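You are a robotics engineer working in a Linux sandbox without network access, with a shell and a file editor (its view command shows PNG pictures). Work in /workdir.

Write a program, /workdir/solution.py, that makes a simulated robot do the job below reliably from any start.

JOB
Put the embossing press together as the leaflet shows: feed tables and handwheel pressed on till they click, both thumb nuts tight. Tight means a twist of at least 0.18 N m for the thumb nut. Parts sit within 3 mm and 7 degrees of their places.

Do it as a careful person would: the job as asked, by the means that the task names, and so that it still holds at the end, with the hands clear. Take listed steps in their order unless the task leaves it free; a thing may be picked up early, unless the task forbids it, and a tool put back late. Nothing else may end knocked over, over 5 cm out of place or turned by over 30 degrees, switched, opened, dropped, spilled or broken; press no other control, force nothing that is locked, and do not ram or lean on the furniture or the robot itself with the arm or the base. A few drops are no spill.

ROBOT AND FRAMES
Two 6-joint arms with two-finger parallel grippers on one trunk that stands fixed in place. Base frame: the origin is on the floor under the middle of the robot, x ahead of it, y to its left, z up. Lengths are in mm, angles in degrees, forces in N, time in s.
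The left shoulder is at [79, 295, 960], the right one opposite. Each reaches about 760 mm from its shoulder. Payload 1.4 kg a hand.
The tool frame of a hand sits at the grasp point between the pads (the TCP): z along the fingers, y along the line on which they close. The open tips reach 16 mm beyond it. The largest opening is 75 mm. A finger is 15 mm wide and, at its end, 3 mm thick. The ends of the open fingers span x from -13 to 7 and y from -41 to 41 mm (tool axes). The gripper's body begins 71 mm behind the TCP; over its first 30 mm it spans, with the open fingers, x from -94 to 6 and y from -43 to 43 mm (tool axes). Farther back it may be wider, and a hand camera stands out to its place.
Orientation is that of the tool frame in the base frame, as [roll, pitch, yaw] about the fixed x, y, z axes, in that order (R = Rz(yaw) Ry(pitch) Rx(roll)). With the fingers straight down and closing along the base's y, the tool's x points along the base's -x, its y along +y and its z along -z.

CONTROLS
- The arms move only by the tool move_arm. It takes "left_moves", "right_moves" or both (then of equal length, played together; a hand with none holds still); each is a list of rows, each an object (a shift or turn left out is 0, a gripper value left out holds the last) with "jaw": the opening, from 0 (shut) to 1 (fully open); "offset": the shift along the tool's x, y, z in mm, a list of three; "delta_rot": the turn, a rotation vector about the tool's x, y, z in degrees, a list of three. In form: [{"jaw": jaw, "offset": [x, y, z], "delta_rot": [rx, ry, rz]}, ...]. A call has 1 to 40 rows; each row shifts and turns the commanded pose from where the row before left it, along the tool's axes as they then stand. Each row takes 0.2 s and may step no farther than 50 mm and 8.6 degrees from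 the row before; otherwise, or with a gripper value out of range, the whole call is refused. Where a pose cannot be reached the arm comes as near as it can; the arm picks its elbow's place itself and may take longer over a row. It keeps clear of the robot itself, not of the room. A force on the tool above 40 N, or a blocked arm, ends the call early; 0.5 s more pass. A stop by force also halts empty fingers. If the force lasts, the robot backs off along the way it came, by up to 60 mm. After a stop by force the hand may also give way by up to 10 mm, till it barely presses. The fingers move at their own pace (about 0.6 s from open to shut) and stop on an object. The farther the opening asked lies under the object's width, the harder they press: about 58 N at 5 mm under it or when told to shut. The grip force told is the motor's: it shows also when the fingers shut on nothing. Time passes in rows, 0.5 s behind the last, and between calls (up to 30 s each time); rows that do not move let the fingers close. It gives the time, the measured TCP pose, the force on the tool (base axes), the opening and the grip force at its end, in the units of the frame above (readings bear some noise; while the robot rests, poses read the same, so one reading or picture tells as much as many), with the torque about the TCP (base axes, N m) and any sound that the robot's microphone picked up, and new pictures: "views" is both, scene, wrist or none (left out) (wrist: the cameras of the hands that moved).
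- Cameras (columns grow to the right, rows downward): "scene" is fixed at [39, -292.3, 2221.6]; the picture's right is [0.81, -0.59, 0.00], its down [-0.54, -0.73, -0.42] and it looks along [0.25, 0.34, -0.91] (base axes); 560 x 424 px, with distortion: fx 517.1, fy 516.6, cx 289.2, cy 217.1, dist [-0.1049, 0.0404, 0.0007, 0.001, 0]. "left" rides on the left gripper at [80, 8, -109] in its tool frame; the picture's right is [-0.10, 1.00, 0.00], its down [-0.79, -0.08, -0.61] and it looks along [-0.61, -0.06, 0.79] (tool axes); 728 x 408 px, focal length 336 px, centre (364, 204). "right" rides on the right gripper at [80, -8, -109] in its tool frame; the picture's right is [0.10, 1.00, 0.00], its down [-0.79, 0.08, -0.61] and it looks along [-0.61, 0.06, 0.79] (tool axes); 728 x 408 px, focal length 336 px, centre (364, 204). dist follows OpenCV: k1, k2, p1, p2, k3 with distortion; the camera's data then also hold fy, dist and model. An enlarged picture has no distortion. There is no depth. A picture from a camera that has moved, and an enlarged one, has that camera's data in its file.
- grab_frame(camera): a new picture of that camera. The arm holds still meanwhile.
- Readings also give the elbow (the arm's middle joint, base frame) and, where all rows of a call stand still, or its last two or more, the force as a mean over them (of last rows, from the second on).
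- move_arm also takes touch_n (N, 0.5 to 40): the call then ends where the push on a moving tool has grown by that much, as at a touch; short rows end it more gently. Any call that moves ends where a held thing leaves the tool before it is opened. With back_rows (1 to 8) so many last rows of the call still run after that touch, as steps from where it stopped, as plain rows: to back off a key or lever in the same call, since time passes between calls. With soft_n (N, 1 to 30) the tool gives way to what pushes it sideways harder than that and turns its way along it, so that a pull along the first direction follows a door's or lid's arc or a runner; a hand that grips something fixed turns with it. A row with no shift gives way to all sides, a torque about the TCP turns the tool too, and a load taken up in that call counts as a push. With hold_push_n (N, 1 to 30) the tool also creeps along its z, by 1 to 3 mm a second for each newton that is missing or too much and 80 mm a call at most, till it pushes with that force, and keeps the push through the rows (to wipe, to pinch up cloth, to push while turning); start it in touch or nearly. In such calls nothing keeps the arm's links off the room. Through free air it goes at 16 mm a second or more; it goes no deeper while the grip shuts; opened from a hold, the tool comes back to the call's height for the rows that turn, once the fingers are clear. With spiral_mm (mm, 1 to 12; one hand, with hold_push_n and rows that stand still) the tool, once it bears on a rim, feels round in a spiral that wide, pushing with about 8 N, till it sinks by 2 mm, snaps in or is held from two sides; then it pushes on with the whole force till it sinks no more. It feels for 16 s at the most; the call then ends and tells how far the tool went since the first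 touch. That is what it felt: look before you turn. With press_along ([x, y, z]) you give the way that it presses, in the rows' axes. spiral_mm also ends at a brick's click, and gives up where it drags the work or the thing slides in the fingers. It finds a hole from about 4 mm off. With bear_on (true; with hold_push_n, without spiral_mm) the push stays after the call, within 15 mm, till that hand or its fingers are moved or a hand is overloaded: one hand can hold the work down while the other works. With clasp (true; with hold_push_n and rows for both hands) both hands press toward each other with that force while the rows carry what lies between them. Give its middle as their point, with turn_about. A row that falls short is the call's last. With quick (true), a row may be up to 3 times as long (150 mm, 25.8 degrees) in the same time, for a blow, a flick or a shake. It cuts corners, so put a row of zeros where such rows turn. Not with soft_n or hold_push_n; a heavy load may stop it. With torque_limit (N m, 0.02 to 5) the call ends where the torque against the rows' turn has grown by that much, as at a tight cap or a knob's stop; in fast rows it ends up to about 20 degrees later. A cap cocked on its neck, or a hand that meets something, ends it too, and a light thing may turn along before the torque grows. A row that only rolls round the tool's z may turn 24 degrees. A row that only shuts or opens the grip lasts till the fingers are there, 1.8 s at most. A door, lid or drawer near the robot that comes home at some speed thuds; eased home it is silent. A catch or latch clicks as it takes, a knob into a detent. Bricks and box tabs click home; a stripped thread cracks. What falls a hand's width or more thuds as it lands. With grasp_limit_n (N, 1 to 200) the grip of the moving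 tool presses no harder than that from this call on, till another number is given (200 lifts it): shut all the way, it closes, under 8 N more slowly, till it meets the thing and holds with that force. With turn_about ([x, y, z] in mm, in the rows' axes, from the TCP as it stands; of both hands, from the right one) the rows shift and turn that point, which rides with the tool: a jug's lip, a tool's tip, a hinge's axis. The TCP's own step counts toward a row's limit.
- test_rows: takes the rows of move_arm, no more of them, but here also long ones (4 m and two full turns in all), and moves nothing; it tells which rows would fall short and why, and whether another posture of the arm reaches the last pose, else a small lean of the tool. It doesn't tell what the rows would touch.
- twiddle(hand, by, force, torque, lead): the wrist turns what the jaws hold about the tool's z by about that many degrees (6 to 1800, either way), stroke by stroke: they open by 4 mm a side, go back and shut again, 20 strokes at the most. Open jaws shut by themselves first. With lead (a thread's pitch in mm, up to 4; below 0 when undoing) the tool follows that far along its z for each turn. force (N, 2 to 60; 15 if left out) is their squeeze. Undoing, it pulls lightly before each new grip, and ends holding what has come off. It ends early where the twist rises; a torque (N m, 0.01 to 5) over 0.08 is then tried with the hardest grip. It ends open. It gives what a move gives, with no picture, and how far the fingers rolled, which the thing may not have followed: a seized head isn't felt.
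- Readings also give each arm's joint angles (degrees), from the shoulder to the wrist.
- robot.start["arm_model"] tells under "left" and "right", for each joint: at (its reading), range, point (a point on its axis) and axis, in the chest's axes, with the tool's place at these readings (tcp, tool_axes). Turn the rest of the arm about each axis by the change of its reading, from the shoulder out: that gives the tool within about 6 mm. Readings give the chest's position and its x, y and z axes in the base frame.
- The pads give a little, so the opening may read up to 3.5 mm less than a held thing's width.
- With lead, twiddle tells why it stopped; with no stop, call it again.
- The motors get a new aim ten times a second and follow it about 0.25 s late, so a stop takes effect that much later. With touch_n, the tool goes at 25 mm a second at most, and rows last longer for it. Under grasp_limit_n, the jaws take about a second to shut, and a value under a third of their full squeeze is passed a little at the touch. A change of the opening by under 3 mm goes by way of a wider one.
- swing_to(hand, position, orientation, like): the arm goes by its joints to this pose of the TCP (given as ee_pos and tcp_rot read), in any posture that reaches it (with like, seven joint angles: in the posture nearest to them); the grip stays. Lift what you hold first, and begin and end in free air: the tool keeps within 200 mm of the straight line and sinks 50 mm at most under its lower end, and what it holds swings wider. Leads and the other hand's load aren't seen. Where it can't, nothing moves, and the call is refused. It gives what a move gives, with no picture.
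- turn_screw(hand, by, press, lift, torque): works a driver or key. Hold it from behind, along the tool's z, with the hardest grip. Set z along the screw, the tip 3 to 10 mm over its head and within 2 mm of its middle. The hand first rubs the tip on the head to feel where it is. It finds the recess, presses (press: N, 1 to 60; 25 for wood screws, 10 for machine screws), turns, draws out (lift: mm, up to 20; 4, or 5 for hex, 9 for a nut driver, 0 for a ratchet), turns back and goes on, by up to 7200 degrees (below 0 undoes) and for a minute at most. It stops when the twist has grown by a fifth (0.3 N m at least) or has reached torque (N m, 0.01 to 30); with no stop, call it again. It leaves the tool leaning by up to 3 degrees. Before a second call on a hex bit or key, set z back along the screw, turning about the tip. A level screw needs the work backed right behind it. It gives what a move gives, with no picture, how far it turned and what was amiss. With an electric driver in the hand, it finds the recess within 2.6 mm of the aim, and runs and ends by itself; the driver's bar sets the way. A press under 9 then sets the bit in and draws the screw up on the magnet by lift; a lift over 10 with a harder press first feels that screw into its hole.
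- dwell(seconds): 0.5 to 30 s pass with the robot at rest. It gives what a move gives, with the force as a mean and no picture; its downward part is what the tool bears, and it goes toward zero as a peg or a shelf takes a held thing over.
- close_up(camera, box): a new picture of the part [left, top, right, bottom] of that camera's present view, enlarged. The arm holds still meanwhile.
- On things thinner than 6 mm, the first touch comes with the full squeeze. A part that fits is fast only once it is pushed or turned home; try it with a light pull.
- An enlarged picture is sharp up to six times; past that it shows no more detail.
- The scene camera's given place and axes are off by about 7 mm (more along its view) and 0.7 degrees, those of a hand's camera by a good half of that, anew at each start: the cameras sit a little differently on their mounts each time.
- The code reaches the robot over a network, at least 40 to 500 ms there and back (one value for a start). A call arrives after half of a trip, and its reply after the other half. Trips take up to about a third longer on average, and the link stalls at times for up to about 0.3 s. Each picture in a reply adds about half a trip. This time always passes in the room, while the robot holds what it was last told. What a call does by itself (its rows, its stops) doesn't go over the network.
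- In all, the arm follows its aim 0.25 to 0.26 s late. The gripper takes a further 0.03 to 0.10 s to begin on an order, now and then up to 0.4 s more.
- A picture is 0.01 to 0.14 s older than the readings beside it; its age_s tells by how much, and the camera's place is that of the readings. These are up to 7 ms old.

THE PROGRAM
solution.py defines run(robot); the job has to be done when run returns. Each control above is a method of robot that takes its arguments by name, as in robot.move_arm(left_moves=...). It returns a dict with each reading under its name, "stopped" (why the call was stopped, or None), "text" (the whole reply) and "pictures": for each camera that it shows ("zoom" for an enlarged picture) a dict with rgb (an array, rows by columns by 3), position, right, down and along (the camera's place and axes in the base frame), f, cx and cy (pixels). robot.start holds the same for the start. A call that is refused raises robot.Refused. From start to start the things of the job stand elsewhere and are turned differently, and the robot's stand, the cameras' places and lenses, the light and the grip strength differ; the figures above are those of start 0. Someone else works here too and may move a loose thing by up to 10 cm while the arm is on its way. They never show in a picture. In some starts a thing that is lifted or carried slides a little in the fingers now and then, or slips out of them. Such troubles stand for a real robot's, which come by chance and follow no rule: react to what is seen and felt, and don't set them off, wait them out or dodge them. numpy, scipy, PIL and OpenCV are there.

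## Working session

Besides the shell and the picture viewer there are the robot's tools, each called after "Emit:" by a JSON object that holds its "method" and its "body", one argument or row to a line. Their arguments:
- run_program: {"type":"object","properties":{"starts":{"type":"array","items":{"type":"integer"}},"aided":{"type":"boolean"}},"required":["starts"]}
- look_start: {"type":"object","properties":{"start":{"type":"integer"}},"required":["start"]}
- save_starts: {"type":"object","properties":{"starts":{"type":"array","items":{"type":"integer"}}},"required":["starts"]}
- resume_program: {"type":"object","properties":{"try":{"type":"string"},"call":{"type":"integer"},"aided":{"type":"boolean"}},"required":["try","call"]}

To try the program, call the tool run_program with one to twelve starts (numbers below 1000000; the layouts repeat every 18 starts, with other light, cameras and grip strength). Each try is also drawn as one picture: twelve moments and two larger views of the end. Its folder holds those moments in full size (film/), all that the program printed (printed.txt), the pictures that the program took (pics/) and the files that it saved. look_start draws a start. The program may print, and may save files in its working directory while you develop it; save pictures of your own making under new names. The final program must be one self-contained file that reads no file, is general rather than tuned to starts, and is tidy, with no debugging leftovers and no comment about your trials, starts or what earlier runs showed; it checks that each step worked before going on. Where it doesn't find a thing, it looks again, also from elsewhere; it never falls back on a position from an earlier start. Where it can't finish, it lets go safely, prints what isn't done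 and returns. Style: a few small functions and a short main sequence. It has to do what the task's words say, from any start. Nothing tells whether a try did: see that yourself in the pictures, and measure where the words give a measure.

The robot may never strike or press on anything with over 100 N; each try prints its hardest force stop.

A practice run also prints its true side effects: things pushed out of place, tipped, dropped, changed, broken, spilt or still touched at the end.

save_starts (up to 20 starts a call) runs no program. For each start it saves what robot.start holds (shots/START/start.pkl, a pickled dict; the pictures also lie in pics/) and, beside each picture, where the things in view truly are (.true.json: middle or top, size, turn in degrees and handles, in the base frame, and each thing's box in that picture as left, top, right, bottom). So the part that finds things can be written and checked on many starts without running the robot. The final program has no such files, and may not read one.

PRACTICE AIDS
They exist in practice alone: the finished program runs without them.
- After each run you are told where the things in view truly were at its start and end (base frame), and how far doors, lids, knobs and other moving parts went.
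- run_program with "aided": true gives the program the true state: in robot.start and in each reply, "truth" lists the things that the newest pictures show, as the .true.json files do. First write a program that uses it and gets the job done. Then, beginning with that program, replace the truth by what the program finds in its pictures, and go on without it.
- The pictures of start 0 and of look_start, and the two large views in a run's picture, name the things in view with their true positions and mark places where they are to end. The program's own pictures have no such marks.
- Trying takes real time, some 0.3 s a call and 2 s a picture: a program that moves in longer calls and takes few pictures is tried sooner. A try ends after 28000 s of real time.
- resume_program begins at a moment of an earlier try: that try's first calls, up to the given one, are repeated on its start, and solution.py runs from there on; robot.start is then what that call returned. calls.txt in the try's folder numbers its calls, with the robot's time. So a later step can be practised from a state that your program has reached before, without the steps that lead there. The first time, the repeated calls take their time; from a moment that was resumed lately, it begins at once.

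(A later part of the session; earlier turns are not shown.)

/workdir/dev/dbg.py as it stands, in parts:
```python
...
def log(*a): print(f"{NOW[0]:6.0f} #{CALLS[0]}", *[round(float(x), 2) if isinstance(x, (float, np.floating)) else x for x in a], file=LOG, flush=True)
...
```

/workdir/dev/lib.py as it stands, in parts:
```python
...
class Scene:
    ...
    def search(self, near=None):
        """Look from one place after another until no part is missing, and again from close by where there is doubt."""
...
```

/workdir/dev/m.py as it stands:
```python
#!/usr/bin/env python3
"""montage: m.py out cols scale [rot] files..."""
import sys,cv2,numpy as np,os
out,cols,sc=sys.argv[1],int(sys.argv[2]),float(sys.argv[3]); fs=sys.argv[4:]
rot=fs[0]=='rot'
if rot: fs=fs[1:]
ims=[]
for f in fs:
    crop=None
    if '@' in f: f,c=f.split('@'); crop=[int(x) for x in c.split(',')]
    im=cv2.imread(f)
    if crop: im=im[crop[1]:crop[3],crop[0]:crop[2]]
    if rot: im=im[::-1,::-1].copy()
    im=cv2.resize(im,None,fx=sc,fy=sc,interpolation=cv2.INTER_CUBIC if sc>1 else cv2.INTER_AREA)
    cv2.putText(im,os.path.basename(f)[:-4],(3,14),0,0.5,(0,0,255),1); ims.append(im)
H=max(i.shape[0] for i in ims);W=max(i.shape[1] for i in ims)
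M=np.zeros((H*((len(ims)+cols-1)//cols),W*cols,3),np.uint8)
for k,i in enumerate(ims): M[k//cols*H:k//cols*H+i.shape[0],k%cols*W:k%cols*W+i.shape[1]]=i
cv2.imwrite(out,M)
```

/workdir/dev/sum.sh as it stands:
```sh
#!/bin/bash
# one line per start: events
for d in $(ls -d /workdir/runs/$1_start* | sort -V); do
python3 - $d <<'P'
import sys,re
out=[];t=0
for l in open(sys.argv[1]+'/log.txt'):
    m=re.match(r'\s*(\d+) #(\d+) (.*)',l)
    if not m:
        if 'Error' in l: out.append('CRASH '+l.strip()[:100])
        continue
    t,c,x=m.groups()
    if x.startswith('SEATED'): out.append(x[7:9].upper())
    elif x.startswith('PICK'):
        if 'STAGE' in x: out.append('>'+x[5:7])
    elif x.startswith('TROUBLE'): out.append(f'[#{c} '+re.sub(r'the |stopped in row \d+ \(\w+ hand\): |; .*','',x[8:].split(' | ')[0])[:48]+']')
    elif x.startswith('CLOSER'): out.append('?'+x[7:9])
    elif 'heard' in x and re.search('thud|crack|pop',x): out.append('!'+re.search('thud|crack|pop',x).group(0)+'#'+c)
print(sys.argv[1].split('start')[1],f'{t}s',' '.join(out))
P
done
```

Emit:
{"method": "run_program", "body": {
  "starts": [0,1,4,5,6,8],
  "aided": true
}}

```text
start 0: the program ran to its end; ended at 1433 s after 886 calls; force stops 0; side effects: none; picture: runs/018_start0/film.png
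truly, at the start (base frame, mm): press frame middle [480.0, 100.0, 814.0], turned -90.0 degrees; steel roller middle [451.0, 282.0, 780.0], turned 180.0 degrees; brass roller middle [516.0, 290.0, 780.0], turned 180.0 degrees; bearing block middle [398.0, -209.0, 769.0], turned 89.0 degrees; bearing block middle [546.0, 13.0, 775.0], turned 162.0 degrees; bridge bar middle [520.0, -95.0, 778.0], turned -90.0 degrees; feed table middle [315.0, 322.0, 779.0], turned 96.0 degrees; thumb nut middle [402.0, -53.0, 774.0], turned -73.0 degrees; feed table middle [375.0, 133.0, 781.0], turned -96.0 degrees; thumb nut middle [517.0, -195.0, 770.0], turned -1.0 degrees; handwheel middle [441.0, -145.0, 790.0], turned 180.0 degrees; grey kit board middle [445.0, 100.0, 765.0], turned -90.0 degrees; cutting plate middle [645.0, 281.0, 761.0], turned -85.0 degrees; card blank middle [630.0, -370.0, 760.0], turned -83.0 degrees; card blank middle [620.0, -280.0, 760.0], turned -93.0 degrees; rest block middle [520.0, -95.0, 773.0], turned -90.0 degrees
truly, at the end (base frame, mm): press frame middle [385.0, 70.0, 814.0], turned -77.0 degrees; steel roller middle [387.0, 64.0, 798.0], turned -167.0 degrees; brass roller middle [384.0, 71.0, 826.0], turned -167.0 degrees; bearing block middle [373.0, 120.0, 812.0], turned 103.0 degrees; bridge bar middle [385.0, 71.0, 843.0], turned -77.0 degrees; feed table middle [421.0, 79.0, 796.0], turned 104.0 degrees; thumb nut middle [409.0, 25.0, 861.0], turned 26.0 degrees; feed table middle [349.0, 62.0, 796.0], turned -77.0 degrees; thumb nut middle [360.0, 116.0, 861.0], turned 17.0 degrees; handwheel middle [402.0, -2.0, 798.0], turned -167.0 degrees; press leaflet middle [480.0, 640.0, 893.0], turned -68.0 degrees; card blank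 middle [630.0, -370.0, 760.0], turned -83.0 degrees; grey kit board middle [447.0, 101.0, 765.0], turned -90.0 degrees
The press is put together.

start 1: the program ran to its end; ended at 839 s after 488 calls; force stops 10, the hardest at 40 N; side effects: press block1 is still touched; picture: runs/018_start1/film.png
truly, at the start (base frame, mm): press frame middle [501.0, 65.0, 813.0], turned 87.0 degrees; steel roller middle [401.0, 232.0, 780.0], turned 180.0 degrees; brass roller middle [466.0, 240.0, 780.0], turned 180.0 degrees; bearing block middle [306.0, 199.0, 775.0], turned 133.0 degrees; bearing block middle [398.0, -296.0, 769.0], turned -171.0 degrees; bridge bar middle [470.0, -145.0, 778.0], turned -90.0 degrees; feed table middle [290.0, 262.0, 781.0], turned 4.0 degrees; thumb nut middle [255.0, -175.0, 768.0], turned -112.0 degrees; feed table middle [313.0, 132.0, 781.0], turned 111.0 degrees; thumb nut middle [325.0, 67.0, 774.0], turned -22.0 degrees; handwheel middle [391.0, -195.0, 790.0], turned 180.0 degrees; grey kit board middle [395.0, 50.0, 765.0], turned -90.0 degrees; rest block middle [470.0, -145.0, 773.0], turned -90.0 degrees; tree die middle [567.0, -153.0, 764.0], turned -84.0 degrees; tag die middle [562.0, -99.0, 764.0], turned -98.0 degrees; die tray middle [590.0, -125.0, 765.0], turned -87.0 degrees
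truly, at the end (base frame, mm): press frame middle [463.0, 47.0, 814.0], turned 106.0 degrees; steel roller middle [460.0, 55.0, 798.0], turned 16.0 degrees; brass roller middle [465.0, 240.0, 780.0], turned 180.0 degrees; bearing block middle [449.0, 95.0, 814.0], turned 106.0 degrees; bearing block middle [477.0, -2.0, 848.0], turned -75.0 degrees; bridge bar middle [470.0, -145.0, 778.0], turned -90.0 degrees; feed table middle [428.0, 37.0, 796.0], turned -75.0 degrees; thumb nut middle [255.0, -175.0, 768.0], turned -112.0 degrees; feed table middle [499.0, 57.0, 796.0], turned 106.0 degrees; thumb nut middle [325.0, 67.0, 774.0], turned -22.0 degrees; grey kit board middle [395.0, 50.0, 765.0], turned -90.0 degrees; tag die middle [562.0, -99.0, 764.0], turned -98.0 degrees; rest block middle [470.0, -145.0, 773.0], turned -90.0 degrees; frosted plastic shim middle [615.0, 15.0, 760.0], turned -97.0 degrees; die tray middle [590.0, -125.0, 765.0], turned -87.0 degrees; star die middle [620.0, -98.0, 764.0], turned -78.0 degrees
Not done: bearing blocks, brass roller, bridge bar, thumb nuts, handwheel (the right arm stopped: stopped in row 3 (right hand): the force on the tool passed its limit at 40 N (the readings are from after the stop); the commanded pose is now the measured one).
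crash

start 4: the program ran to its end; ended at 1998 s after 1120 calls; force stops 0; side effects: none; picture: runs/018_start4/film.png
truly, at the start (base frame, mm): press frame middle [445.0, -24.0, 814.0], turned -177.0 degrees; steel roller middle [401.0, 132.0, 780.0], turned 180.0 degrees; brass roller middle [466.0, 140.0, 780.0], turned 180.0 degrees; bearing block middle [262.0, -205.0, 769.0], turned -72.0 degrees; bearing block middle [306.0, -392.0, 769.0], turned 157.0 degrees; bridge bar middle [470.0, -245.0, 778.0], turned -90.0 degrees; feed table middle [295.0, 158.0, 781.0], turned 92.0 degrees; thumb nut middle [401.0, -414.0, 768.0], turned -96.0 degrees; feed table middle [273.0, -75.0, 780.0], turned -51.0 degrees; thumb nut middle [266.0, -269.0, 768.0], turned -98.0 degrees; handwheel middle [391.0, -295.0, 790.0], turned 180.0 degrees; press leaflet middle [430.0, 490.0, 893.0], turned -68.0 degrees; rest block middle [470.0, -245.0, 773.0], turned -90.0 degrees; grey kit board middle [395.0, -50.0, 765.0], turned -90.0 degrees; tag die middle [562.0, -199.0, 764.0], turned -98.0 degrees; tree die middle [567.0, -253.0, 764.0], turned -84.0 degrees
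truly, at the end (base frame, mm): press frame middle [412.0, -43.0, 814.0], turned -76.0 degrees; steel roller middle [414.0, -50.0, 798.0], turned 14.0 degrees; brass roller middle [412.0, -42.0, 827.0], turned -166.0 degrees; bearing block middle [400.0, 6.0, 812.0], turned 104.0 degrees; bridge bar middle [413.0, -43.0, 843.0], turned -76.0 degrees; feed table middle [376.0, -52.0, 796.0], turned -76.0 degrees; thumb nut middle [387.0, 2.0, 861.0], turned 21.0 degrees; feed table middle [448.0, -34.0, 796.0], turned -76.0 degrees; thumb nut middle [438.0, -88.0, 861.0], turned -5.0 degrees; handwheel middle [430.0, -115.0, 798.0], turned -166.0 degrees; press leaflet middle [430.0, 490.0, 893.0], turned -68.0 degrees; rest block middle [469.0, -245.0, 773.0], turned -90.0 degrees; card blank middle [570.0, -430.0, 760.0], turned -93.0 degrees; card blank middle [575.0, -345.0, 760.0], turned -86.0 degrees; card blank middle [580.0, -520.0, 760.0], turned -83.0 degrees; tree die middle [567.0, -253.0, 764.0], turned -84.0 degrees
The press is put together.

start 5: the program ran to its end; ended at 2615 s after 1407 calls; force stops 0; side effects: none; picture: runs/018_start5/film.png
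truly, at the start (base frame, mm): press frame middle [407.0, 69.0, 814.0], turned 80.0 degrees; steel roller middle [401.0, 232.0, 780.0], turned 180.0 degrees; brass roller middle [466.0, 240.0, 780.0], turned 180.0 degrees; bearing block middle [269.0, -161.0, 769.0], turned -74.0 degrees; bearing block middle [412.0, -37.0, 775.0], turned -171.0 degrees; bridge bar middle [470.0, -145.0, 778.0], turned -90.0 degrees; feed table middle [298.0, 307.0, 781.0], turned -39.0 degrees; thumb nut middle [262.0, -37.0, 768.0], turned -3.0 degrees; feed table middle [275.0, 156.0, 780.0], turned -163.0 degrees; thumb nut middle [350.0, -86.0, 774.0], turned 19.0 degrees; handwheel middle [391.0, -195.0, 790.0], turned 180.0 degrees; grey kit board middle [395.0, 50.0, 765.0], turned -90.0 degrees; press leaflet middle [430.0, 590.0, 893.0], turned -68.0 degrees; cutting plate middle [595.0, 231.0, 761.0], turned -85.0 degrees; card blank middle [580.0, -420.0, 760.0], turned -83.0 degrees; card blank middle [570.0, -330.0, 760.0], turned -93.0 degrees
truly, at the end (base frame, mm): press frame middle [407.0, 69.0, 814.0], turned 80.0 degrees; steel roller middle [408.0, 76.0, 798.0], turned -11.0 degrees; brass roller middle [407.0, 69.0, 827.0], turned 170.0 degrees; bearing block middle [416.0, 118.0, 812.0], turned -100.0 degrees; bridge bar middle [407.0, 70.0, 843.0], turned -101.0 degrees; feed table middle [443.0, 62.0, 796.0], turned -101.0 degrees; thumb nut middle [411.0, 18.0, 861.0], turned 32.0 degrees; feed table middle [371.0, 76.0, 796.0], turned 79.0 degrees; thumb nut middle [403.0, 121.0, 861.0], turned 117.0 degrees; handwheel middle [420.0, 142.0, 798.0], turned -11.0 degrees; press leaflet middle [430.0, 590.0, 893.0], turned -68.0 degrees; card blank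 middle [580.0, -420.0, 760.0], turned -83.0 degrees; card blank middle [570.0, -330.0, 760.0], turned -93.0 degrees; rest block middle [469.0, -145.0, 773.0], turned -91.0 degrees
Not done: handwheel (no wheel was found).

start 6: the program ran to its end; ended at 2483 s after 1500 calls; force stops 0; side effects: none; picture: runs/018_start6/film.png
truly, at the start (base frame, mm): press frame middle [465.0, 30.0, 814.0], turned 51.0 degrees; steel roller middle [401.0, 232.0, 780.0], turned 180.0 degrees; brass roller middle [466.0, 240.0, 780.0], turned -180.0 degrees; bearing block middle [325.0, 103.0, 775.0], turned 132.0 degrees; bearing block middle [255.0, -1.0, 769.0], turned -173.0 degrees; bridge bar middle [470.0, -145.0, 778.0], turned -90.0 degrees; feed table middle [295.0, 212.0, 781.0], turned -74.0 degrees; thumb nut middle [392.0, -304.0, 768.0], turned 84.0 degrees; feed table middle [275.0, -80.0, 780.0], turned -92.0 degrees; thumb nut middle [324.0, -190.0, 774.0], turned 113.0 degrees; handwheel middle [391.0, -195.0, 790.0], turned 180.0 degrees; grey kit board middle [395.0, 50.0, 765.0], turned -90.0 degrees; rest block middle [470.0, -145.0, 773.0], turned -90.0 degrees; tag die middle [562.0, -99.0, 764.0], turned -98.0 degrees; tree die middle [567.0, -153.0, 764.0], turned -84.0 degrees; die tray middle [590.0, -125.0, 765.0], turned -87.0 degrees
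truly, at the end (base frame, mm): press frame middle [404.0, 29.0, 814.0], turned -44.0 degrees; steel roller middle [410.0, 24.0, 798.0], turned -134.0 degrees; brass roller middle [403.0, 29.0, 827.0], turned -134.0 degrees; bearing block middle [440.0, -6.0, 812.0], turned -44.0 degrees; bearing block middle [368.0, 63.0, 812.0], turned -44.0 degrees; bridge bar middle [405.0, 29.0, 843.0], turned -44.0 degrees; feed table middle [430.0, 55.0, 796.0], turned -43.0 degrees; thumb nut middle [359.0, 53.0, 861.0], turned 177.0 degrees; feed table middle [379.0, 2.0, 796.0], turned 136.0 degrees; thumb nut middle [450.0, 4.0, 861.0], turned 137.0 degrees; handwheel middle [458.0, -23.0, 798.0], turned 46.0 degrees; press leaflet middle [430.0, 590.0, 893.0], turned -68.0 degrees; card blank middle [580.0, -420.0, 760.0], turned -83.0 degrees; card blank middle [570.0, -330.0, 760.0], turned -93.0 degrees; rest block middle [468.0, -146.0, 773.0], turned -90.0 degrees
Not done: handwheel (no wheel was found).

start 8: the program ran to its end; ended at 1364 s after 648 calls; force stops 0; side effects: none; picture: runs/018_start8/film.png
truly, at the start (base frame, mm): press frame middle [449.0, 24.0, 814.0], turned -18.0 degrees; steel roller middle [401.0, 232.0, 780.0], turned 180.0 degrees; brass roller middle [466.0, 240.0, 780.0], turned 180.0 degrees; bearing block middle [259.0, -26.0, 769.0], turned 88.0 degrees; bearing block middle [272.0, -148.0, 770.0], turned 67.0 degrees; bridge bar middle [435.0, -291.0, 770.0], turned -161.0 degrees; feed table middle [294.0, 320.0, 781.0], turned 3.0 degrees; thumb nut middle [345.0, -104.0, 774.0], turned 109.0 degrees; feed table middle [274.0, 75.0, 780.0], turned 26.0 degrees; thumb nut middle [317.0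, -234.0, 774.0], turned 58.0 degrees; handwheel middle [391.0, -195.0, 790.0], turned 180.0 degrees; rest block middle [470.0, -145.0, 773.0], turned -90.0 degrees; grey kit board middle [395.0, 50.0, 765.0], turned -90.0 degrees; tag die middle [562.0, -99.0, 764.0], turned -98.0 degrees; tree die middle [567.0, -153.0, 764.0], turned -84.0 degrees; cutting plate middle [595.0, 231.0, 761.0], turned -85.0 degrees
truly, at the end (base frame, mm): press frame middle [434.0, 5.0, 814.0], turned -45.0 degrees; steel roller middle [439.0, 0.0, 798.0], turned 46.0 degrees; brass roller middle [434.0, 6.0, 827.0], turned -135.0 degrees; bearing block middle [398.0, 41.0, 812.0], turned 136.0 degrees; bridge bar middle [435.0, 5.0, 843.0], turned -45.0 degrees; feed table middle [408.0, -21.0, 796.0], turned 135.0 degrees; feed table middle [460.0, 32.0, 796.0], turned 135.0 degrees; thumb nut middle [480.0, -20.0, 861.0], turned 172.0 degrees; handwheel middle [488.0, -47.0, 798.0], turned -134.0 degrees; press leaflet middle [430.0, 590.0, 893.0], turned -68.0 degrees; card blank middle [580.0, -420.0, 760.0], turned -83.0 degrees; card blank middle [570.0, -330.0, 760.0], turned -93.0 degrees; rest block middle [469.0, -145.0, 773.0], turned -90.0 degrees; card blank middle [575.0, -245.0, 760.0], turned -86.0 degrees
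The press is put together.
```

```bash
cd /workdir; dev/sum.sh 018; ls runs/018_start0 | grep -v "^o[0-9]"; tail -5 runs/018_start0/printed.txt | cut -c1-300
```

```text
0 1425s ?ta ?ta ?bl ?ta ?ta ?ta ?ta ?ta ?ta ?ta ?ta ?ta ?ta ?ta TA TA >fr ST BL BL [#377 brass does not sit right] BR BR NU [#659 nut lies otherwise than it seemed] NU [#812 wheel is not where it was] ?wh WH
1 839s ?wh ?ta ?bl ?bl ?ta ?ta ?ta ?ta ?ta ?ta ?ta ?bl >fr TA TA ST BL [#366 right arm stopped: force on tool passed its limi] [#402 right arm stopped: force on tool passed its limi] [#403 right arm stopped: force on tool passed its limi] [#404 right arm stopped: force on tool passed its limi] [#406 right arm stopped: force on tool passed its limi] [#448 right arm stopped: force on tool passed its limi] [#483 right arm stopped: force on tool passed its limi] [#484 right arm stopped: force on tool passed its limi]
4 1990s ?wh ?bl ?br >fr TA TA ST BL BL BR BR [#387 nut does not go in] NU NU [#755 wheel does not go in] [#774 wheel is not where it was] ?wh [#875 wheel does not go in] [#894 wheel is not where it was] ?wh ?wh [#1017 wheel does not go in] [#1036 wheel is not where it was] ?wh >wh WH
5 2605s ?nu ?br ?wh ?wh ?wh TA TA ST BL [#280 block lies otherwise than it seemed] BL BR BR NU NU >wh [#719 wheel is not where it was] ?wh [#773 wheel is not in press] ?wh ?wh [#865 no wheel was found] ?wh ?wh ?wh [#953 no wheel was found] ?wh ?wh ?wh [#1048 no wheel was found] ?wh [#1130 no wheel was found] ?wh ?wh ?wh ?wh [#1224 no wheel was found] ?wh ?wh [#1315 no wheel was found] ?wh ?wh ?wh
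6 2474s ?wh >fr TA TA ST BL [#195 block is not where it was] BL BR BR NU NU [#551 wheel is not where it was] ?wh [#611 wheel is not in press] ?wh ?wh ?wh ?wh [#726 no wheel was found] ?wh ?wh ?wh ?wh [#833 no wheel was found] ?wh ?wh ?wh ?wh ?wh [#951 no wheel was found] ?wh ?wh ?wh ?wh [#1067 no wheel was found] ?wh ?wh ?wh ?wh [#1176 no wheel was found] ?wh ?wh ?wh [#1278 no wheel was found] ?wh ?wh ?wh ?wh [#1386 no wheel was found] ?wh ?wh ?wh ?wh
8 1356s ?wh ?wh ?br ?wh ?wh >fr TA TA ST BL >bl BL BR BR NU [#459 nut lies otherwise than it seemed] NU [#608 right hand is held up] WH
calls.txt
film
film.png
log.txt
pics
printed.txt
solution.py
The press is put together.
```

View /workdir/runs/018_start0/film.png

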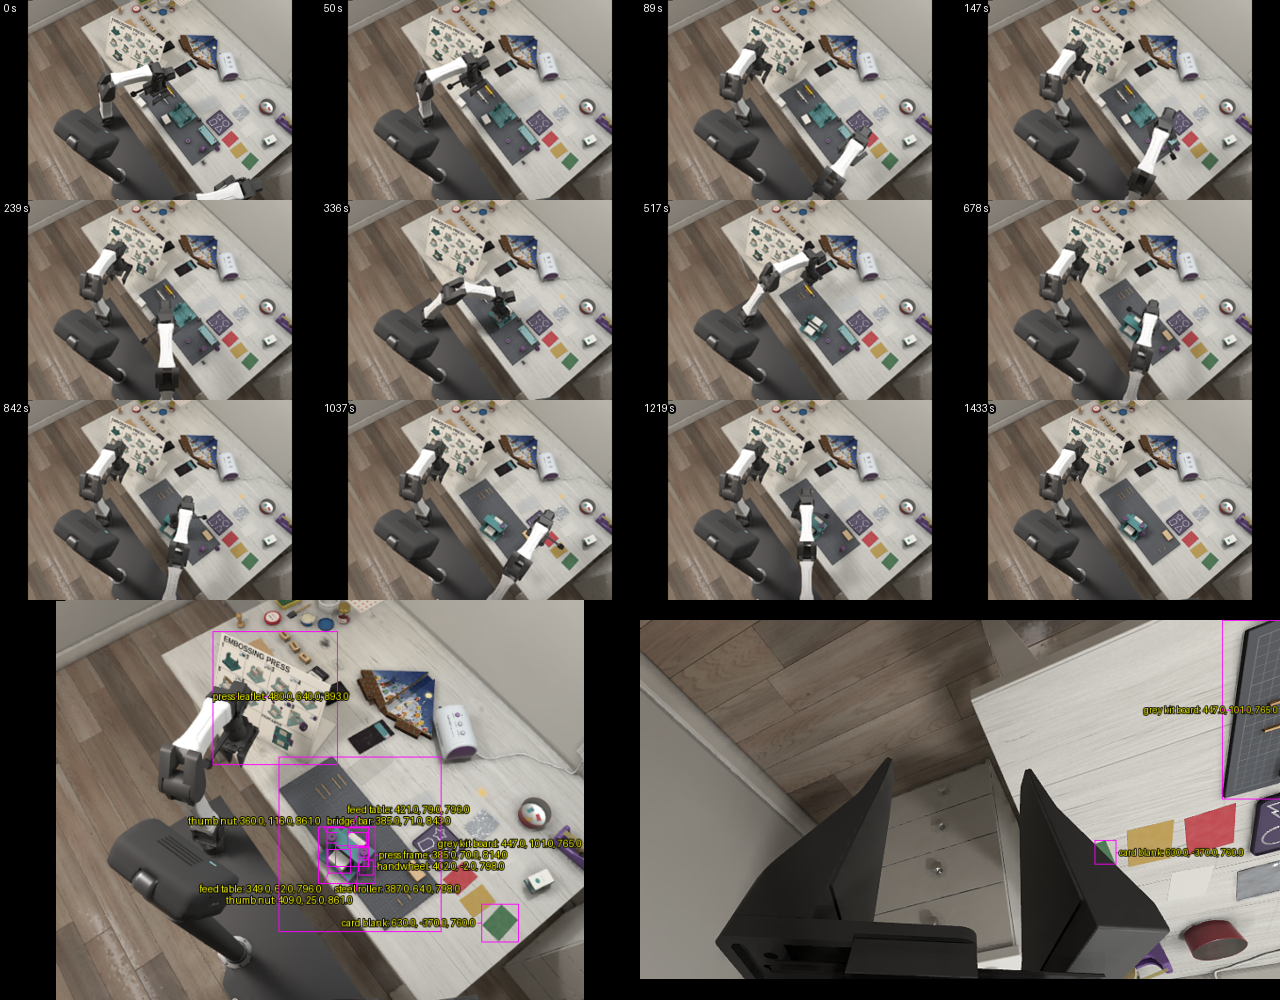

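```bash
cd /workdir && awk '/PICK nut/{c++} c==1' runs/018_start0/log.txt | grep -v "locate frame" | sed -E 's/ +/ /g; s/lag \[[^]]*\]//; s/o[0-9]+_s_nut//' | cut -c1-170 | awk 'NR<=34 || NR>75' | head -75
```

```text
 636 #435 PICK nut right cost 0.8 w27 tilt0 skew0 from [ 384. -46.4 776.1 -178.1 1.7] to [396.2 29.3 860. -45.6 1.7] SEAT
 648 #440 land right [-0.7 -0.9 0.8 -0. 0. 0.1]
 648 #441 locate nut 18 0.73 167 moved [ 2.3 -2. -1. 1. -1.2 -0.7] true[402.0, -53.0, 774.0] y-73.0 t0 err[-15.7 4.6 -0.9] o161_l_nut 0.2s
 648 #441 recognise nut [386.3 -48.4 775.1] -> 0.73 167 [386.3 -48.4 775.2 1.5 0.7] true[402.0, -53.0, 774.0] y-73.0 t0 err[-15.7 4.6 -0.9] o162_r_nut 0.4s
 650 #442 land right [-0.4 0.7 0.1 -0. 0. 0.5]
 652 #443 held width 25.7 grip [ 0.5 0. -0.4 0. 0. 0. ] q [34.8 48.7 79.1 47.8 1.8 28.9]
 662 #448 land right [-0.5 0. 0.6 0.1 0. 0.1]
 662 #449 gauge nut grip moved [-0.1 -0. 1.1 -0.3 3.1 -0.1] in seat axes [-0.6 2.4 21.7 1. -2.5 -0.1] relerr[ 1.7 1.5 -1. ] w 25.7
 664 #450 f 4 None tq [-0.04, -0.02, -0.03] z 883.17 roll -90.36  w 25.7
 666 #451 f 5 None tq [-0.01, 0.04, -0.02] z 884.83 roll -90.24  w 25.7
 667 #452 f 5 None tq [-0.02, 0.0, -0.05] z 886.47 roll -90.12  w 25.7
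 667 #452 land right [-0.8 0.3 -1.7 -0.2 0.1 0.1]
 667 #453 gauge nut grip moved [ 0.1 0. -0.1 -0.1 0.1 -0.1] in seat axes [ 0.5 0.4 15. 0.2 0.1 0. ] relerr[ 2. 0.7 -0.7] w 25.7
 670 #454 f 6 None tq [-0.55, 0.52, -0.04] z 877.38 roll -90.13  w 25.7
 670 #454 height 5.91
 670 #454 height 5.91
 676 #455 f 28 None tq [-0.27, 0.18, 0.03] z 878.35 roll 111.8  w 25.7
 677 #456 f 2 None tq [0.05, -0.1, 0.05] z 879.07 roll 111.95  w 25.7
 678 #457 f 2 None tq [-0.16, 0.2, -0.07] z 878.72 roll 111.88  w 25.7
 680 #458 f 0 44 tq [-0.08, -0.02, -0.03] z 878.8 roll 111.85  w 43.7
 687 #459 f 31 None tq [0.05, 0.02, -0.03] z 875.87 roll -110.54  w 43.7
 687 #460 sight nut 0.79 174 merit 0.6 in seat axes [ 0.1 -0.1 5.5 1. -0.3 -0.2] relerr[ 0.9 0.9 -0.9] 
 687 #460 height 5.48
 688 #461 f 2 None tq [0.0, -0.06, -0.03] z 876.47 roll -110.58  w 43.7
 690 #462 f 0 0 tq [-0.04, -0.1, 0.0] z 876.68 roll -110.68  w 27.3
 697 #463 f 29 None tq [-0.08, 0.02, 0.03] z 875.75 roll 108.94  w 27.1
 698 #464 f 0 44 tq [-0.03, -0.03, 0.03] z 874.24 roll 108.98  w 44.1
 705 #465 f 30 None tq [-0.03, 0.02, -0.02] z 876.37 roll -110.62  w 44.1
 705 #466 sight nut 0.77 167 merit 0.58 in seat axes [ 0.1 -0.1 4.9 0.8 -0.4 23.4] relerr[ 0.9 0.9 -1.6] 
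 705 #466 height 4.9
 707 #467 f 2 None tq [-0.01, 0.01, -0.03] z 875.9 roll -110.66  w 44.1
 709 #468 f 0 0 tq [0.0, 0.01, -0.01] z 874.38 roll -110.57  w 27.5
 716 #469 f 29 None tq [0.03, -0.04, 0.08] z 873.3 roll 109.02  w 27.4
 717 #470 f 0 44 tq [-0.02, -0.09, 0.01] z 872.66 roll 109.01  w 44.3
 831 #506 f 0 44 tq [0.0, -0.05, 0.0] z 870.01 roll 108.93  w 44.5
 837 #507 f 30 None tq [0.05, 0.0, -0.05] z 872.09 roll -110.82  w 44.5
 837 #508 sight nut 0.73 167 merit 0.5 in seat axes [ 0.3 -0.3 1.6 1.2 -0.8 11.4] relerr[ 1.1 1.1 -0.5] 
 837 #508 height 1.63
 839 #509 f 2 None tq [-0.01, 0.03, 0.01] z 872.7 roll -110.69  w 44.5
 840 #510 f 0 0 tq [-0.02, -0.06, -0.03] z 872.4 roll -110.65  w 26.5
 841 #511 f 1 None tq [0.57, -0.3, 0.02] z 872.41 roll -109.0  w 26.5
 842 #512 f 1 None tq [0.42, -0.31, 0.07] z 872.46 roll -106.67  w 26.5
 843 #513 f 1 None tq [0.4, -0.39, 0.07] z 872.58 roll -104.08  w 26.5
 844 #514 f 1 None tq [0.58, -0.35, 0.15] z 872.28 roll -101.69  w 26.5
 845 #515 f 1 None tq [0.6, -0.38, 0.08] z 872.32 roll -99.92  w 26.5
 846 #516 f 1 None tq [0.72, -0.49, 0.05] z 872.24 roll -98.05  w 26.5
 847 #517 f 1 None tq [0.75, -0.46, 0.11] z 872.41 roll -95.31  w 26.6
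 848 #518 f 1 None tq [0.56, -0.44, 0.09] z 872.37 roll -93.15  w 26.6
 849 #519 f 1 None tq [0.16, -0.01, 0.04] z 872.48 roll -90.95  w 26.6
 850 #520 f 1 None tq [0.58, -0.41, 0.1] z 872.55 roll -88.25  w 26.6
 851 #521 f 1 None tq [0.67, -0.55, 0.09] z 872.46 roll -86.66  w 26.6
 852 #522 f 1 None tq [0.69, -0.6, 0.09] z 872.54 roll -84.32  w 26.6
 853 #523 f 1 None tq [0.49, -0.41, 0.09] z 872.56 roll -81.81  w 26.6
 854 #524 f 1 None tq [0.23, -0.15, 0.07] z 872.37 roll -79.24  w 26.6
 855 #525 f 1 None tq [0.69, -0.61, 0.09] z 872.36 roll -77.52  w 26.6
 856 #526 f 1 None tq [0.53, -0.46, 0.07] z 872.55 roll -75.39  w 26.6
 857 #527 f 1 None tq [0.23, -0.29, 0.05] z 872.4 roll -72.85  w 26.6
 858 #528 f 1 None tq [0.24, -0.16, 0.11] z 872.33 roll -70.27  w 26.6
 859 #529 f 1 None tq [0.4, -0.57, 0.06] z 872.23 roll -68.46  w 26.9
 860 #530 f 1 None tq [0.34, -0.53, 0.04] z 872.31 roll -65.94  w 26.9
 861 #531 f 1 None tq [0.17, -0.18, 0.08] z 872.36 roll -63.71  w 26.9
 862 #532 f 1 None tq [0.4, -0.63, 0.06] z 872.19 roll -61.8  w 26.9
 863 #533 f 1 None tq [0.24, -0.42, 0.08] z 872.27 roll -59.19  w 26.9
 864 #534 f 1 None tq [0.15, -0.18, 0.07] z 872.36 roll -57.0  w 26.9
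 865 #535 f 1 None tq [-0.03, 0.02, 0.05] z 872.33 roll -54.31  w 26.9
 866 #536 f 1 None tq [0.21, -0.35, 0.07] z 872.39 roll -52.4  w 26.9
 867 #537 f 1 None tq [0.21, -0.6, 0.09] z 872.38 roll -50.02  w 26.9
 868 #538 f 1 None tq [0.17, -0.64, 0.07] z 872.44 roll -47.89  w 26.9
 869 #539 f 1 None tq [0.08, -0.16, 0.06] z 872.49 roll -45.49  w 26.9
 870 #540 f 1 None tq [0.13, -0.73, 0.07] z 872.07 roll -43.42  w 26.9
 871 #541 f 1 None tq [0.1, -0.6, 0.07] z 872.14 roll -40.71  w 26.9
 872 #542 f 1 None tq [0.02, -0.28, 0.07] z 872.22 roll -38.36  w 26.9
 873 #543 f 1 None tq [-0.05, -0.06, 0.02] z 872.24 roll -36.25  w 26.9
 874 #544 f 1 None tq [0.07, -0.32, 0.07] z 872.09 roll -34.04  w 26.5
 875 #545 f 1 None tq [0.02, -0.3, 0.07] z 872.09 roll -31.72  w 26.5
```

```bash
cd /workdir && for s in 0 4 5 6 8; do echo "== $s"; grep "sight nut\|SEATED nut" runs/018_start$s/log.txt | sed -E 's/.*SEATED.*/|/; s/.*sight nut.*axes \[ *([-0-9.]+) +([-0-9.]+) +([-0-9.]+).*/\3/' | tr '\n' ' '; echo; grep "sight nut" runs/018_start$s/log.txt | sed -E 's/.*relerr(\[[^]]*\]).*/\1/' | sed -n '1p;$p' | tr '\n' ' ';  grep "gauge nut" runs/018_start$s/log.txt | sed -E 's/.*relerr(\[[^]]*\]).*/g\1/' | sed -n '1p;$p' | tr '\n' ' '; echo; done
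```

```text
== 0
5.5 4.9 4.3 3.7 3. 2.9 2.4 1.9 1.6 1.4 0.4 0.1 0.8 | 6.5 6.1 5.6 5. 4.5 4.4 4. 3.5 3.3 2.9 2.5 2.1 1.7 1.3 1. 0.5 0.3 0.5 | 
[ 0.9  0.9 -0.9] [ 2.   0.9 -1.2] g[ 1.7  1.5 -1. ] g[ 2.3  0.7 -1. ] 
== 4
6.3 5.7 5.1 4.5 3.8 2.8 2.8 2. 1.5 0.8 0.3 0.6 0.4 | 6. 5.4 4.9 4.4 3.8 3.2 2.6 2.1 1.4 1. 0.9 0.9 | 
[ 0.8  0.6 -0.4] [ 0.9 -1.  -1.1] g[ 1.4 -0.3  0.3] g[ 2.2 -0.4  0.1] 
== 5
5.9 5.2 4.7 4.1 3.5 2.9 2.4 1.8 1.3 -0.2 -0.4 1.1 | 5.7 5. 4.4 3.9 3.1 2.7 2. 1.1 0.8 0.2 0.1 -0.1 | 
[-0.   0.8 -1.1] [-0.6  1.  -2.1] g[0.1 0.6 0.1] g[-0.2  1.1 -1.6] 
== 6
6.3 5.7 5.2 4.7 4.1 3.5 2.9 2.4 1.9 1.2 0.6 0.4 0.3 | 6.3 6. 5.6 5.2 4.8 4.4 3.9 3.6 3.1 2.7 2.2 1.8 1.5 1. 0.5 0.2 0.7 | 
[-0.2  0.5 -1.4] [ 0.1 -0.4 -1.2] g[0.5 0.2 0. ] g[ 0.4 -0.6  0.6] 
== 8
5.8 5.2 4.6 4.1 3.5 2.7 2. 1.4 0.9 0.3 0.2 0.9 | 6.9 6.4 6.2 5.5 4.8 4.4 3.9 3.4 2.8 2.2 1.8 1.3 1. 1. | 
[ 1.4  0.6 -0.8] [ 1.  -1.  -0.6] g[ 0.9  0.2 -1.5] g[1.2 0.3 0.1] 
```

```bash
cd /workdir && python3 - <<'E'
import re
for s in (0,4,5,6,8):
    L=open(f'runs/018_start{s}/log.txt').read().splitlines(); cur=[]; print('==',s)
    for l in L:
        m=re.search(r' f 1 None tq \[(.*?), (.*?), (.*?)\] z (\S+) roll (\S+) lag \[(.*?)\] w (\S+)',l)
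        if m: cur.append((float(m[3]),float(m[5]),float(m[6].split()[-1]),float(m[7])))
        elif cur:
            print(f'  n{len(cur)}',' '.join(f'{t:.2f}@{r:.0f}' for t,r,lag,w in cur[-7:]),'lag',cur[-1][2],'w',cur[-1][3]); cur=[]
    # torque at the end of light strokes
    print('  light:',' '.join(re.search(r'tq \[.*?, .*?, (.*?)\]',l)[1] for l in L if re.search(r' f (2[5-9]|3\d) None',l) and float(l.split(' w ')[-1])<35))
E
grep -h "heard" runs/018_start*/log.txt | sed -E 's/.*heard//; s/[0-9.]+ s//g; s/\([^)]*\)//g' | cut -c1-60 | sort | uniq -c | sort -rn | head
```

```text
== 0
  n60 0.05@12 0.06@15 0.06@17 0.03@19 0.07@22 0.04@24 0.04@27 lag -0.1 w 26.4
  n60 0.23@1 0.25@2 0.30@4 0.25@5 0.24@6 0.32@7 0.32@8 lag -2.4 w 25.8
  n4 0.28@-110 0.36@-110 0.31@-109 0.44@-108 lag -2.9 w 26.7
  n18 0.38@-66 0.40@-65 0.40@-65 0.42@-64 0.40@-63 0.41@-63 0.47@-62 lag -8.1 w 26.6
  light: 0.03 0.03 0.08 0.05 0.05 0.06 0.05 0.09 0.06 0.12
== 4
  n1 -0.03@-85 lag -0.2 w 26.1
  n1 0.00@-86 lag -0.0 w 26.0
  n1 0.02@-85 lag -0.4 w 26.0
  n1 -0.04@-86 lag 0.2 w 26.0
  n1 0.00@-86 lag 0.1 w 26.0
  n1 0.00@-87 lag 0.0 w 26.0
  n1 -0.04@-84 lag 0.2 w 25.9
  n1 0.04@-84 lag -0.6 w 25.9
  n1 -0.05@-85 lag -0.1 w 25.9
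  n1 0.01@-84 lag 0.3 w 26.0
  n23 0.36@-89 0.36@-89 0.39@-88 0.38@-88 0.37@-87 0.42@-86 0.43@-85 lag -3.4 w 25.8
  n16 0.29@-92 0.32@-90 0.33@-89 0.35@-89 0.40@-88 0.34@-87 0.44@-87 lag -2.5 w 26.9
  light: 0.1 0.05 0.07 0.08 0.1 0.02 0.03 0.1 0.07 0.05 0.07 0.13 0.05 0.1 0.03 0.07 0.08 0.04 0.05 0.04 0.06 0.05 0.23
== 5
  n1 -0.01@-86 lag 0.1 w 26.6
  n15 0.35@-96 0.30@-95 0.34@-95 0.29@-94 0.32@-93 0.38@-92 0.43@-91 lag -2.7 w 27.0
  n21 0.40@-97 0.41@-96 0.40@-95 0.37@-95 0.41@-94 0.37@-93 0.43@-92 lag -2.9 w 26.8
  light: 0.08 0.07 0.06 0.05 0.08 0.06 0.02 0.06 0.03 0.05 0.17 0.02 0.04 0.04 0.06 0.06 0.05 0.05 0.05 0.12 0.05 0.17
== 6
  n19 0.35@-89 0.37@-88 0.39@-88 0.39@-87 0.40@-86 0.38@-85 0.43@-85 lag -2.4 w 26.3
  n14 0.36@-69 0.31@-68 0.39@-68 0.36@-67 0.34@-66 0.36@-65 0.44@-65 lag -8.1 w 25.9
  light: 0.07 0.05 0.08 0.02 0.02 0.0 0.04 0.04 0.06 0.07 0.08
== 8
  n1 -0.07@-84 lag 0.3 w 26.5
  n15 0.35@-98 0.31@-97 0.38@-97 0.39@-96 0.39@-95 0.36@-94 0.43@-94 lag -3.0 w 26.1
  n29 0.34@-69 0.38@-68 0.42@-67 0.42@-66 0.33@-65 0.41@-65 0.43@-64 lag -8.4 w 25.7
  light: 0.05 0.04 0.05 0.06 0.06 0.06 0.09 0.04 0.04 0.07 0.08 -0.96 0.08 0.07 0.06 0.02 0.06 0.1 0.01 0.08 0.03 0.13
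     17 : snap
```

```bash
cd /workdir && for s in 0 4 5 6 8; do grep "PICK wheel\|locate wheel\|sight wheel\|TROUBLE.*\(wheel is\|wheel does\|held up\)" runs/018_start$s/log.txt | sed -E 's/ +/ /g; s/skew0 //; s/moved//' | cut -c1-175 | head -9; echo; done; F=""; for s in 0 4 5 6; do F="$F $(ls runs/018_start$s/o*_l_wheel.jpg | head -2)"; done; python3 dev/m.py dev/a.png 4 0.55 $F $(ls runs/018_start*/o*_s_wheel.jpg | head -4)
```

```text
 1319 #806 PICK wheel right cost 1.7 w47 tilt10 from [ 422.7 -137.2 789.7 89.6 5. ] to [389. 6.9 797.2 -77. 1.2] SEAT
 1327 #812 locate wheel 18 0.41 188  [ 0.7 -2.5 -6.5 -1. -1. -0.8] true[441.0, -144.0, 790.0] y179.0 t90 err[-17.6 4.4 -6.8] o234_l_wheel 0.3s
 1327 #812 TROUBLE the wheel is not where it was | look_before_picking < pick < install < persist
 1366 #840 PICK wheel right cost 1.7 w47 tilt10 from [ 424.3 -139.4 789.4 -92.7 0.5] to [387.5 5.6 795.8 -77.1 1.2] SEAT
 1376 #845 locate wheel 18 0.61 188  [ 0.6 -0.2 -3.1 0.1 -1.9 1.3] true[441.0, -144.0, 790.0] y179.0 t90 err[-16.1 4.2 -3.7] o248_l_wheel 0.3s
 1425 #883 sight wheel 0.59 18 merit 0.34 in seat axes [-0.3 0.2 -0.4 0. -0.1 -0.1] relerr[ 1.6 -0.1 -2.2] o256_s_wheel

 1326 #674 PICK wheel right cost 1.0 w47 tilt10 from [ 388.9 -300.9 788.4 89.6 0.8] to [ 428.3 -117.1 797.4 -75.4 0.7] SEAT
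 1333 #679 locate wheel 18 0.56 188  [-1.7 1.8 -0.4 -1.4 -2. 0.5] true[391.0, -295.0, 790.0] y180.0 t90 err[-3.8 -3.9 -2. ] o190_l_wheel 0.2s
 1437 #755 TROUBLE the wheel does not go in | peck < fit_wheel < install < persist
 1461 #769 PICK wheel right cost 0.7 w47 tilt10 from [ 317.8 -250.7 788.3 -15.4 0. ] to [ 430.8 -117.6 797.2 -75.2 0.2] SEAT
 1469 #774 locate wheel 18 0.35 188  [ 0.3 -6.8 0.2 -0.2 -0.1 -2.9] true[321.0, -252.0, 790.0] y89.0 t85 err[-2.9 -5.3 -1.5] o207_l_wheel 0.3s
 1469 #774 TROUBLE the wheel is not where it was | look_before_picking < pick < install < persist
 1519 #808 PICK wheel right cost 0.8 w47 tilt10 from [ 319.4 -256.8 788.7 -17.9 3.2] to [ 431. -117.9 797.2 -75.1 0.1] SEAT
 1527 #813 locate wheel 18 0.48 188  [-3.4 -0.2 -0.6 1.2 3.2 1.1] true[321.0, -252.0, 790.0] y89.0 t85 err[-5. -4.8 -1.8] o225_l_wheel 0.3s
 1614 #875 TROUBLE the wheel does not go in | peck < fit_wheel < install < persist

 1337 #692 PICK wheel right cost 4.1 w47 tilt0 from [ 418.4 -185.2 789.1 -87.5 6.3] to [375.6 -97.3 788.6 22.6 0. ] STAGE
 1356 #699 locate wheel 18 0.54 188  [-15.1 4.1 -2.4 -0.5 3.7 -0.1] true[391.0, -195.0, 790.0] y180.0 t90 err[12.3 13.9 -3.4] o206_l_wheel 0.2s
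 1382 #711 PICK wheel left cost 3.3 w47 tilt10 from [375.6 -97.3 788.6 22.6 22.5] to [425.3 160. 797.3 82.6 0.3] SEAT
 1399 #719 locate wheel 18 0.34 188  [-10. -1.5 6.3 2.4 0.4 -2.1] true[357.0, -108.0, 790.0] y-54.0 t85 err[8.5 9. 4.9] o207_l_wheel 0.3s
 1399 #719 TROUBLE the wheel is not where it was | look_before_picking < pick < install < persist
 1441 #742 PICK wheel left cost 1.0 w47 tilt10 from [368.7 -95.2 789.5 24. 5.9] to [425.4 160.5 797.8 82.6 0.8] SEAT
 1457 #749 locate wheel 18 0.67 188  [ 0.7 -3.7 1.8 -2.8 -1.4 -1.3] true[357.0, -108.0, 790.0] y-54.0 t85 err[12.4 9. 1.2] o216_l_wheel 0.3s
 1497 #773 sight wheel 0.23 19 merit 0.02 in seat axes [ 2.8 -0.1 -0.2 0. -0.1 -0. ] relerr[ 3.6 0. -2.2] o221_s_wheel
 1497 #773 TROUBLE the wheel is not in the press | confirm < install < persist

 1022 #546 PICK wheel right cost 2.5 w47 tilt0 from [ 396.1 -193.7 788.7 91.1 3.5] to [463.4 -17.5 797.9 -42.2 0.5] SEAT
 1030 #551 locate wheel 18 0.44 188  [-1.6 1.4 -0.7 -1.3 1.4 -0.2] true[389.0, -195.0, 790.0] y0.0 t90 err[ 5.5 2.8 -2. ] o167_l_wheel 0.3s
 1030 #551 TROUBLE the wheel is not where it was | look_before_picking < pick < install < persist
 1075 #583 PICK wheel right cost 2.6 w47 tilt0 from [ 393.5 -194.6 788.6 -89. 2.3] to [465.2 -16.2 797.9 -42.1 0.4] SEAT
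 1085 #588 locate wheel 18 0.69 188  [ 0.9 1.6 0.2 -0.9 3.8 0.2] true[389.0, -195.0, 790.0] y0.0 t90 err[ 5.3 1.8 -1.3] o183_l_wheel 0.3s
 1119 #611 sight wheel 0.0 0 merit 0 in seat axes [-0. 0. 0. -0. 0. 0.] relerr[ 0.1 -0.1 -2.1] o188_s_wheel
 1119 #611 TROUBLE the wheel is not in the press | confirm < install < persist

 1257 #594 PICK wheel right cost 1.6 w47 tilt10 from [ 366.3 -189.4 789.7 -91.4 5.8] to [471.4 -43.7 795.8 -46. 2.3] SEAT
 1273 #600 locate wheel 18 0.67 188  [ 7.7 -3.5 -2.5 -1. -2. -0.5] true[390.0, -195.0, 790.0] y180.0 t90 err[-16. 2. -2.8] o177_l_wheel 0.2s
 1292 #608 TROUBLE the right hand is held up | land < descend < approach < install < persist
 1316 #622 PICK wheel right cost 0.8 w47 tilt10 from [ 296.9 -101.9 789.2 14. 0. ] to [472.7 -44. 794.7 -45.2 1.9] SEAT
 1324 #627 locate wheel 18 0.66 188  [ 0.3 -1.9 2.2 1.9 1.5 0.3] true[316.0, -105.0, 790.0] y-75.0 t90 err[-18.9 1.1 1.5] o179_l_wheel 0.3s
 1356 #645 sight wheel 0.92 16 merit 0.83 in seat axes [-0.5 0. -0.6 0. -0.2 -0.1] relerr[ 0.7 -1.7 -2.2] o183_s_wheel
```

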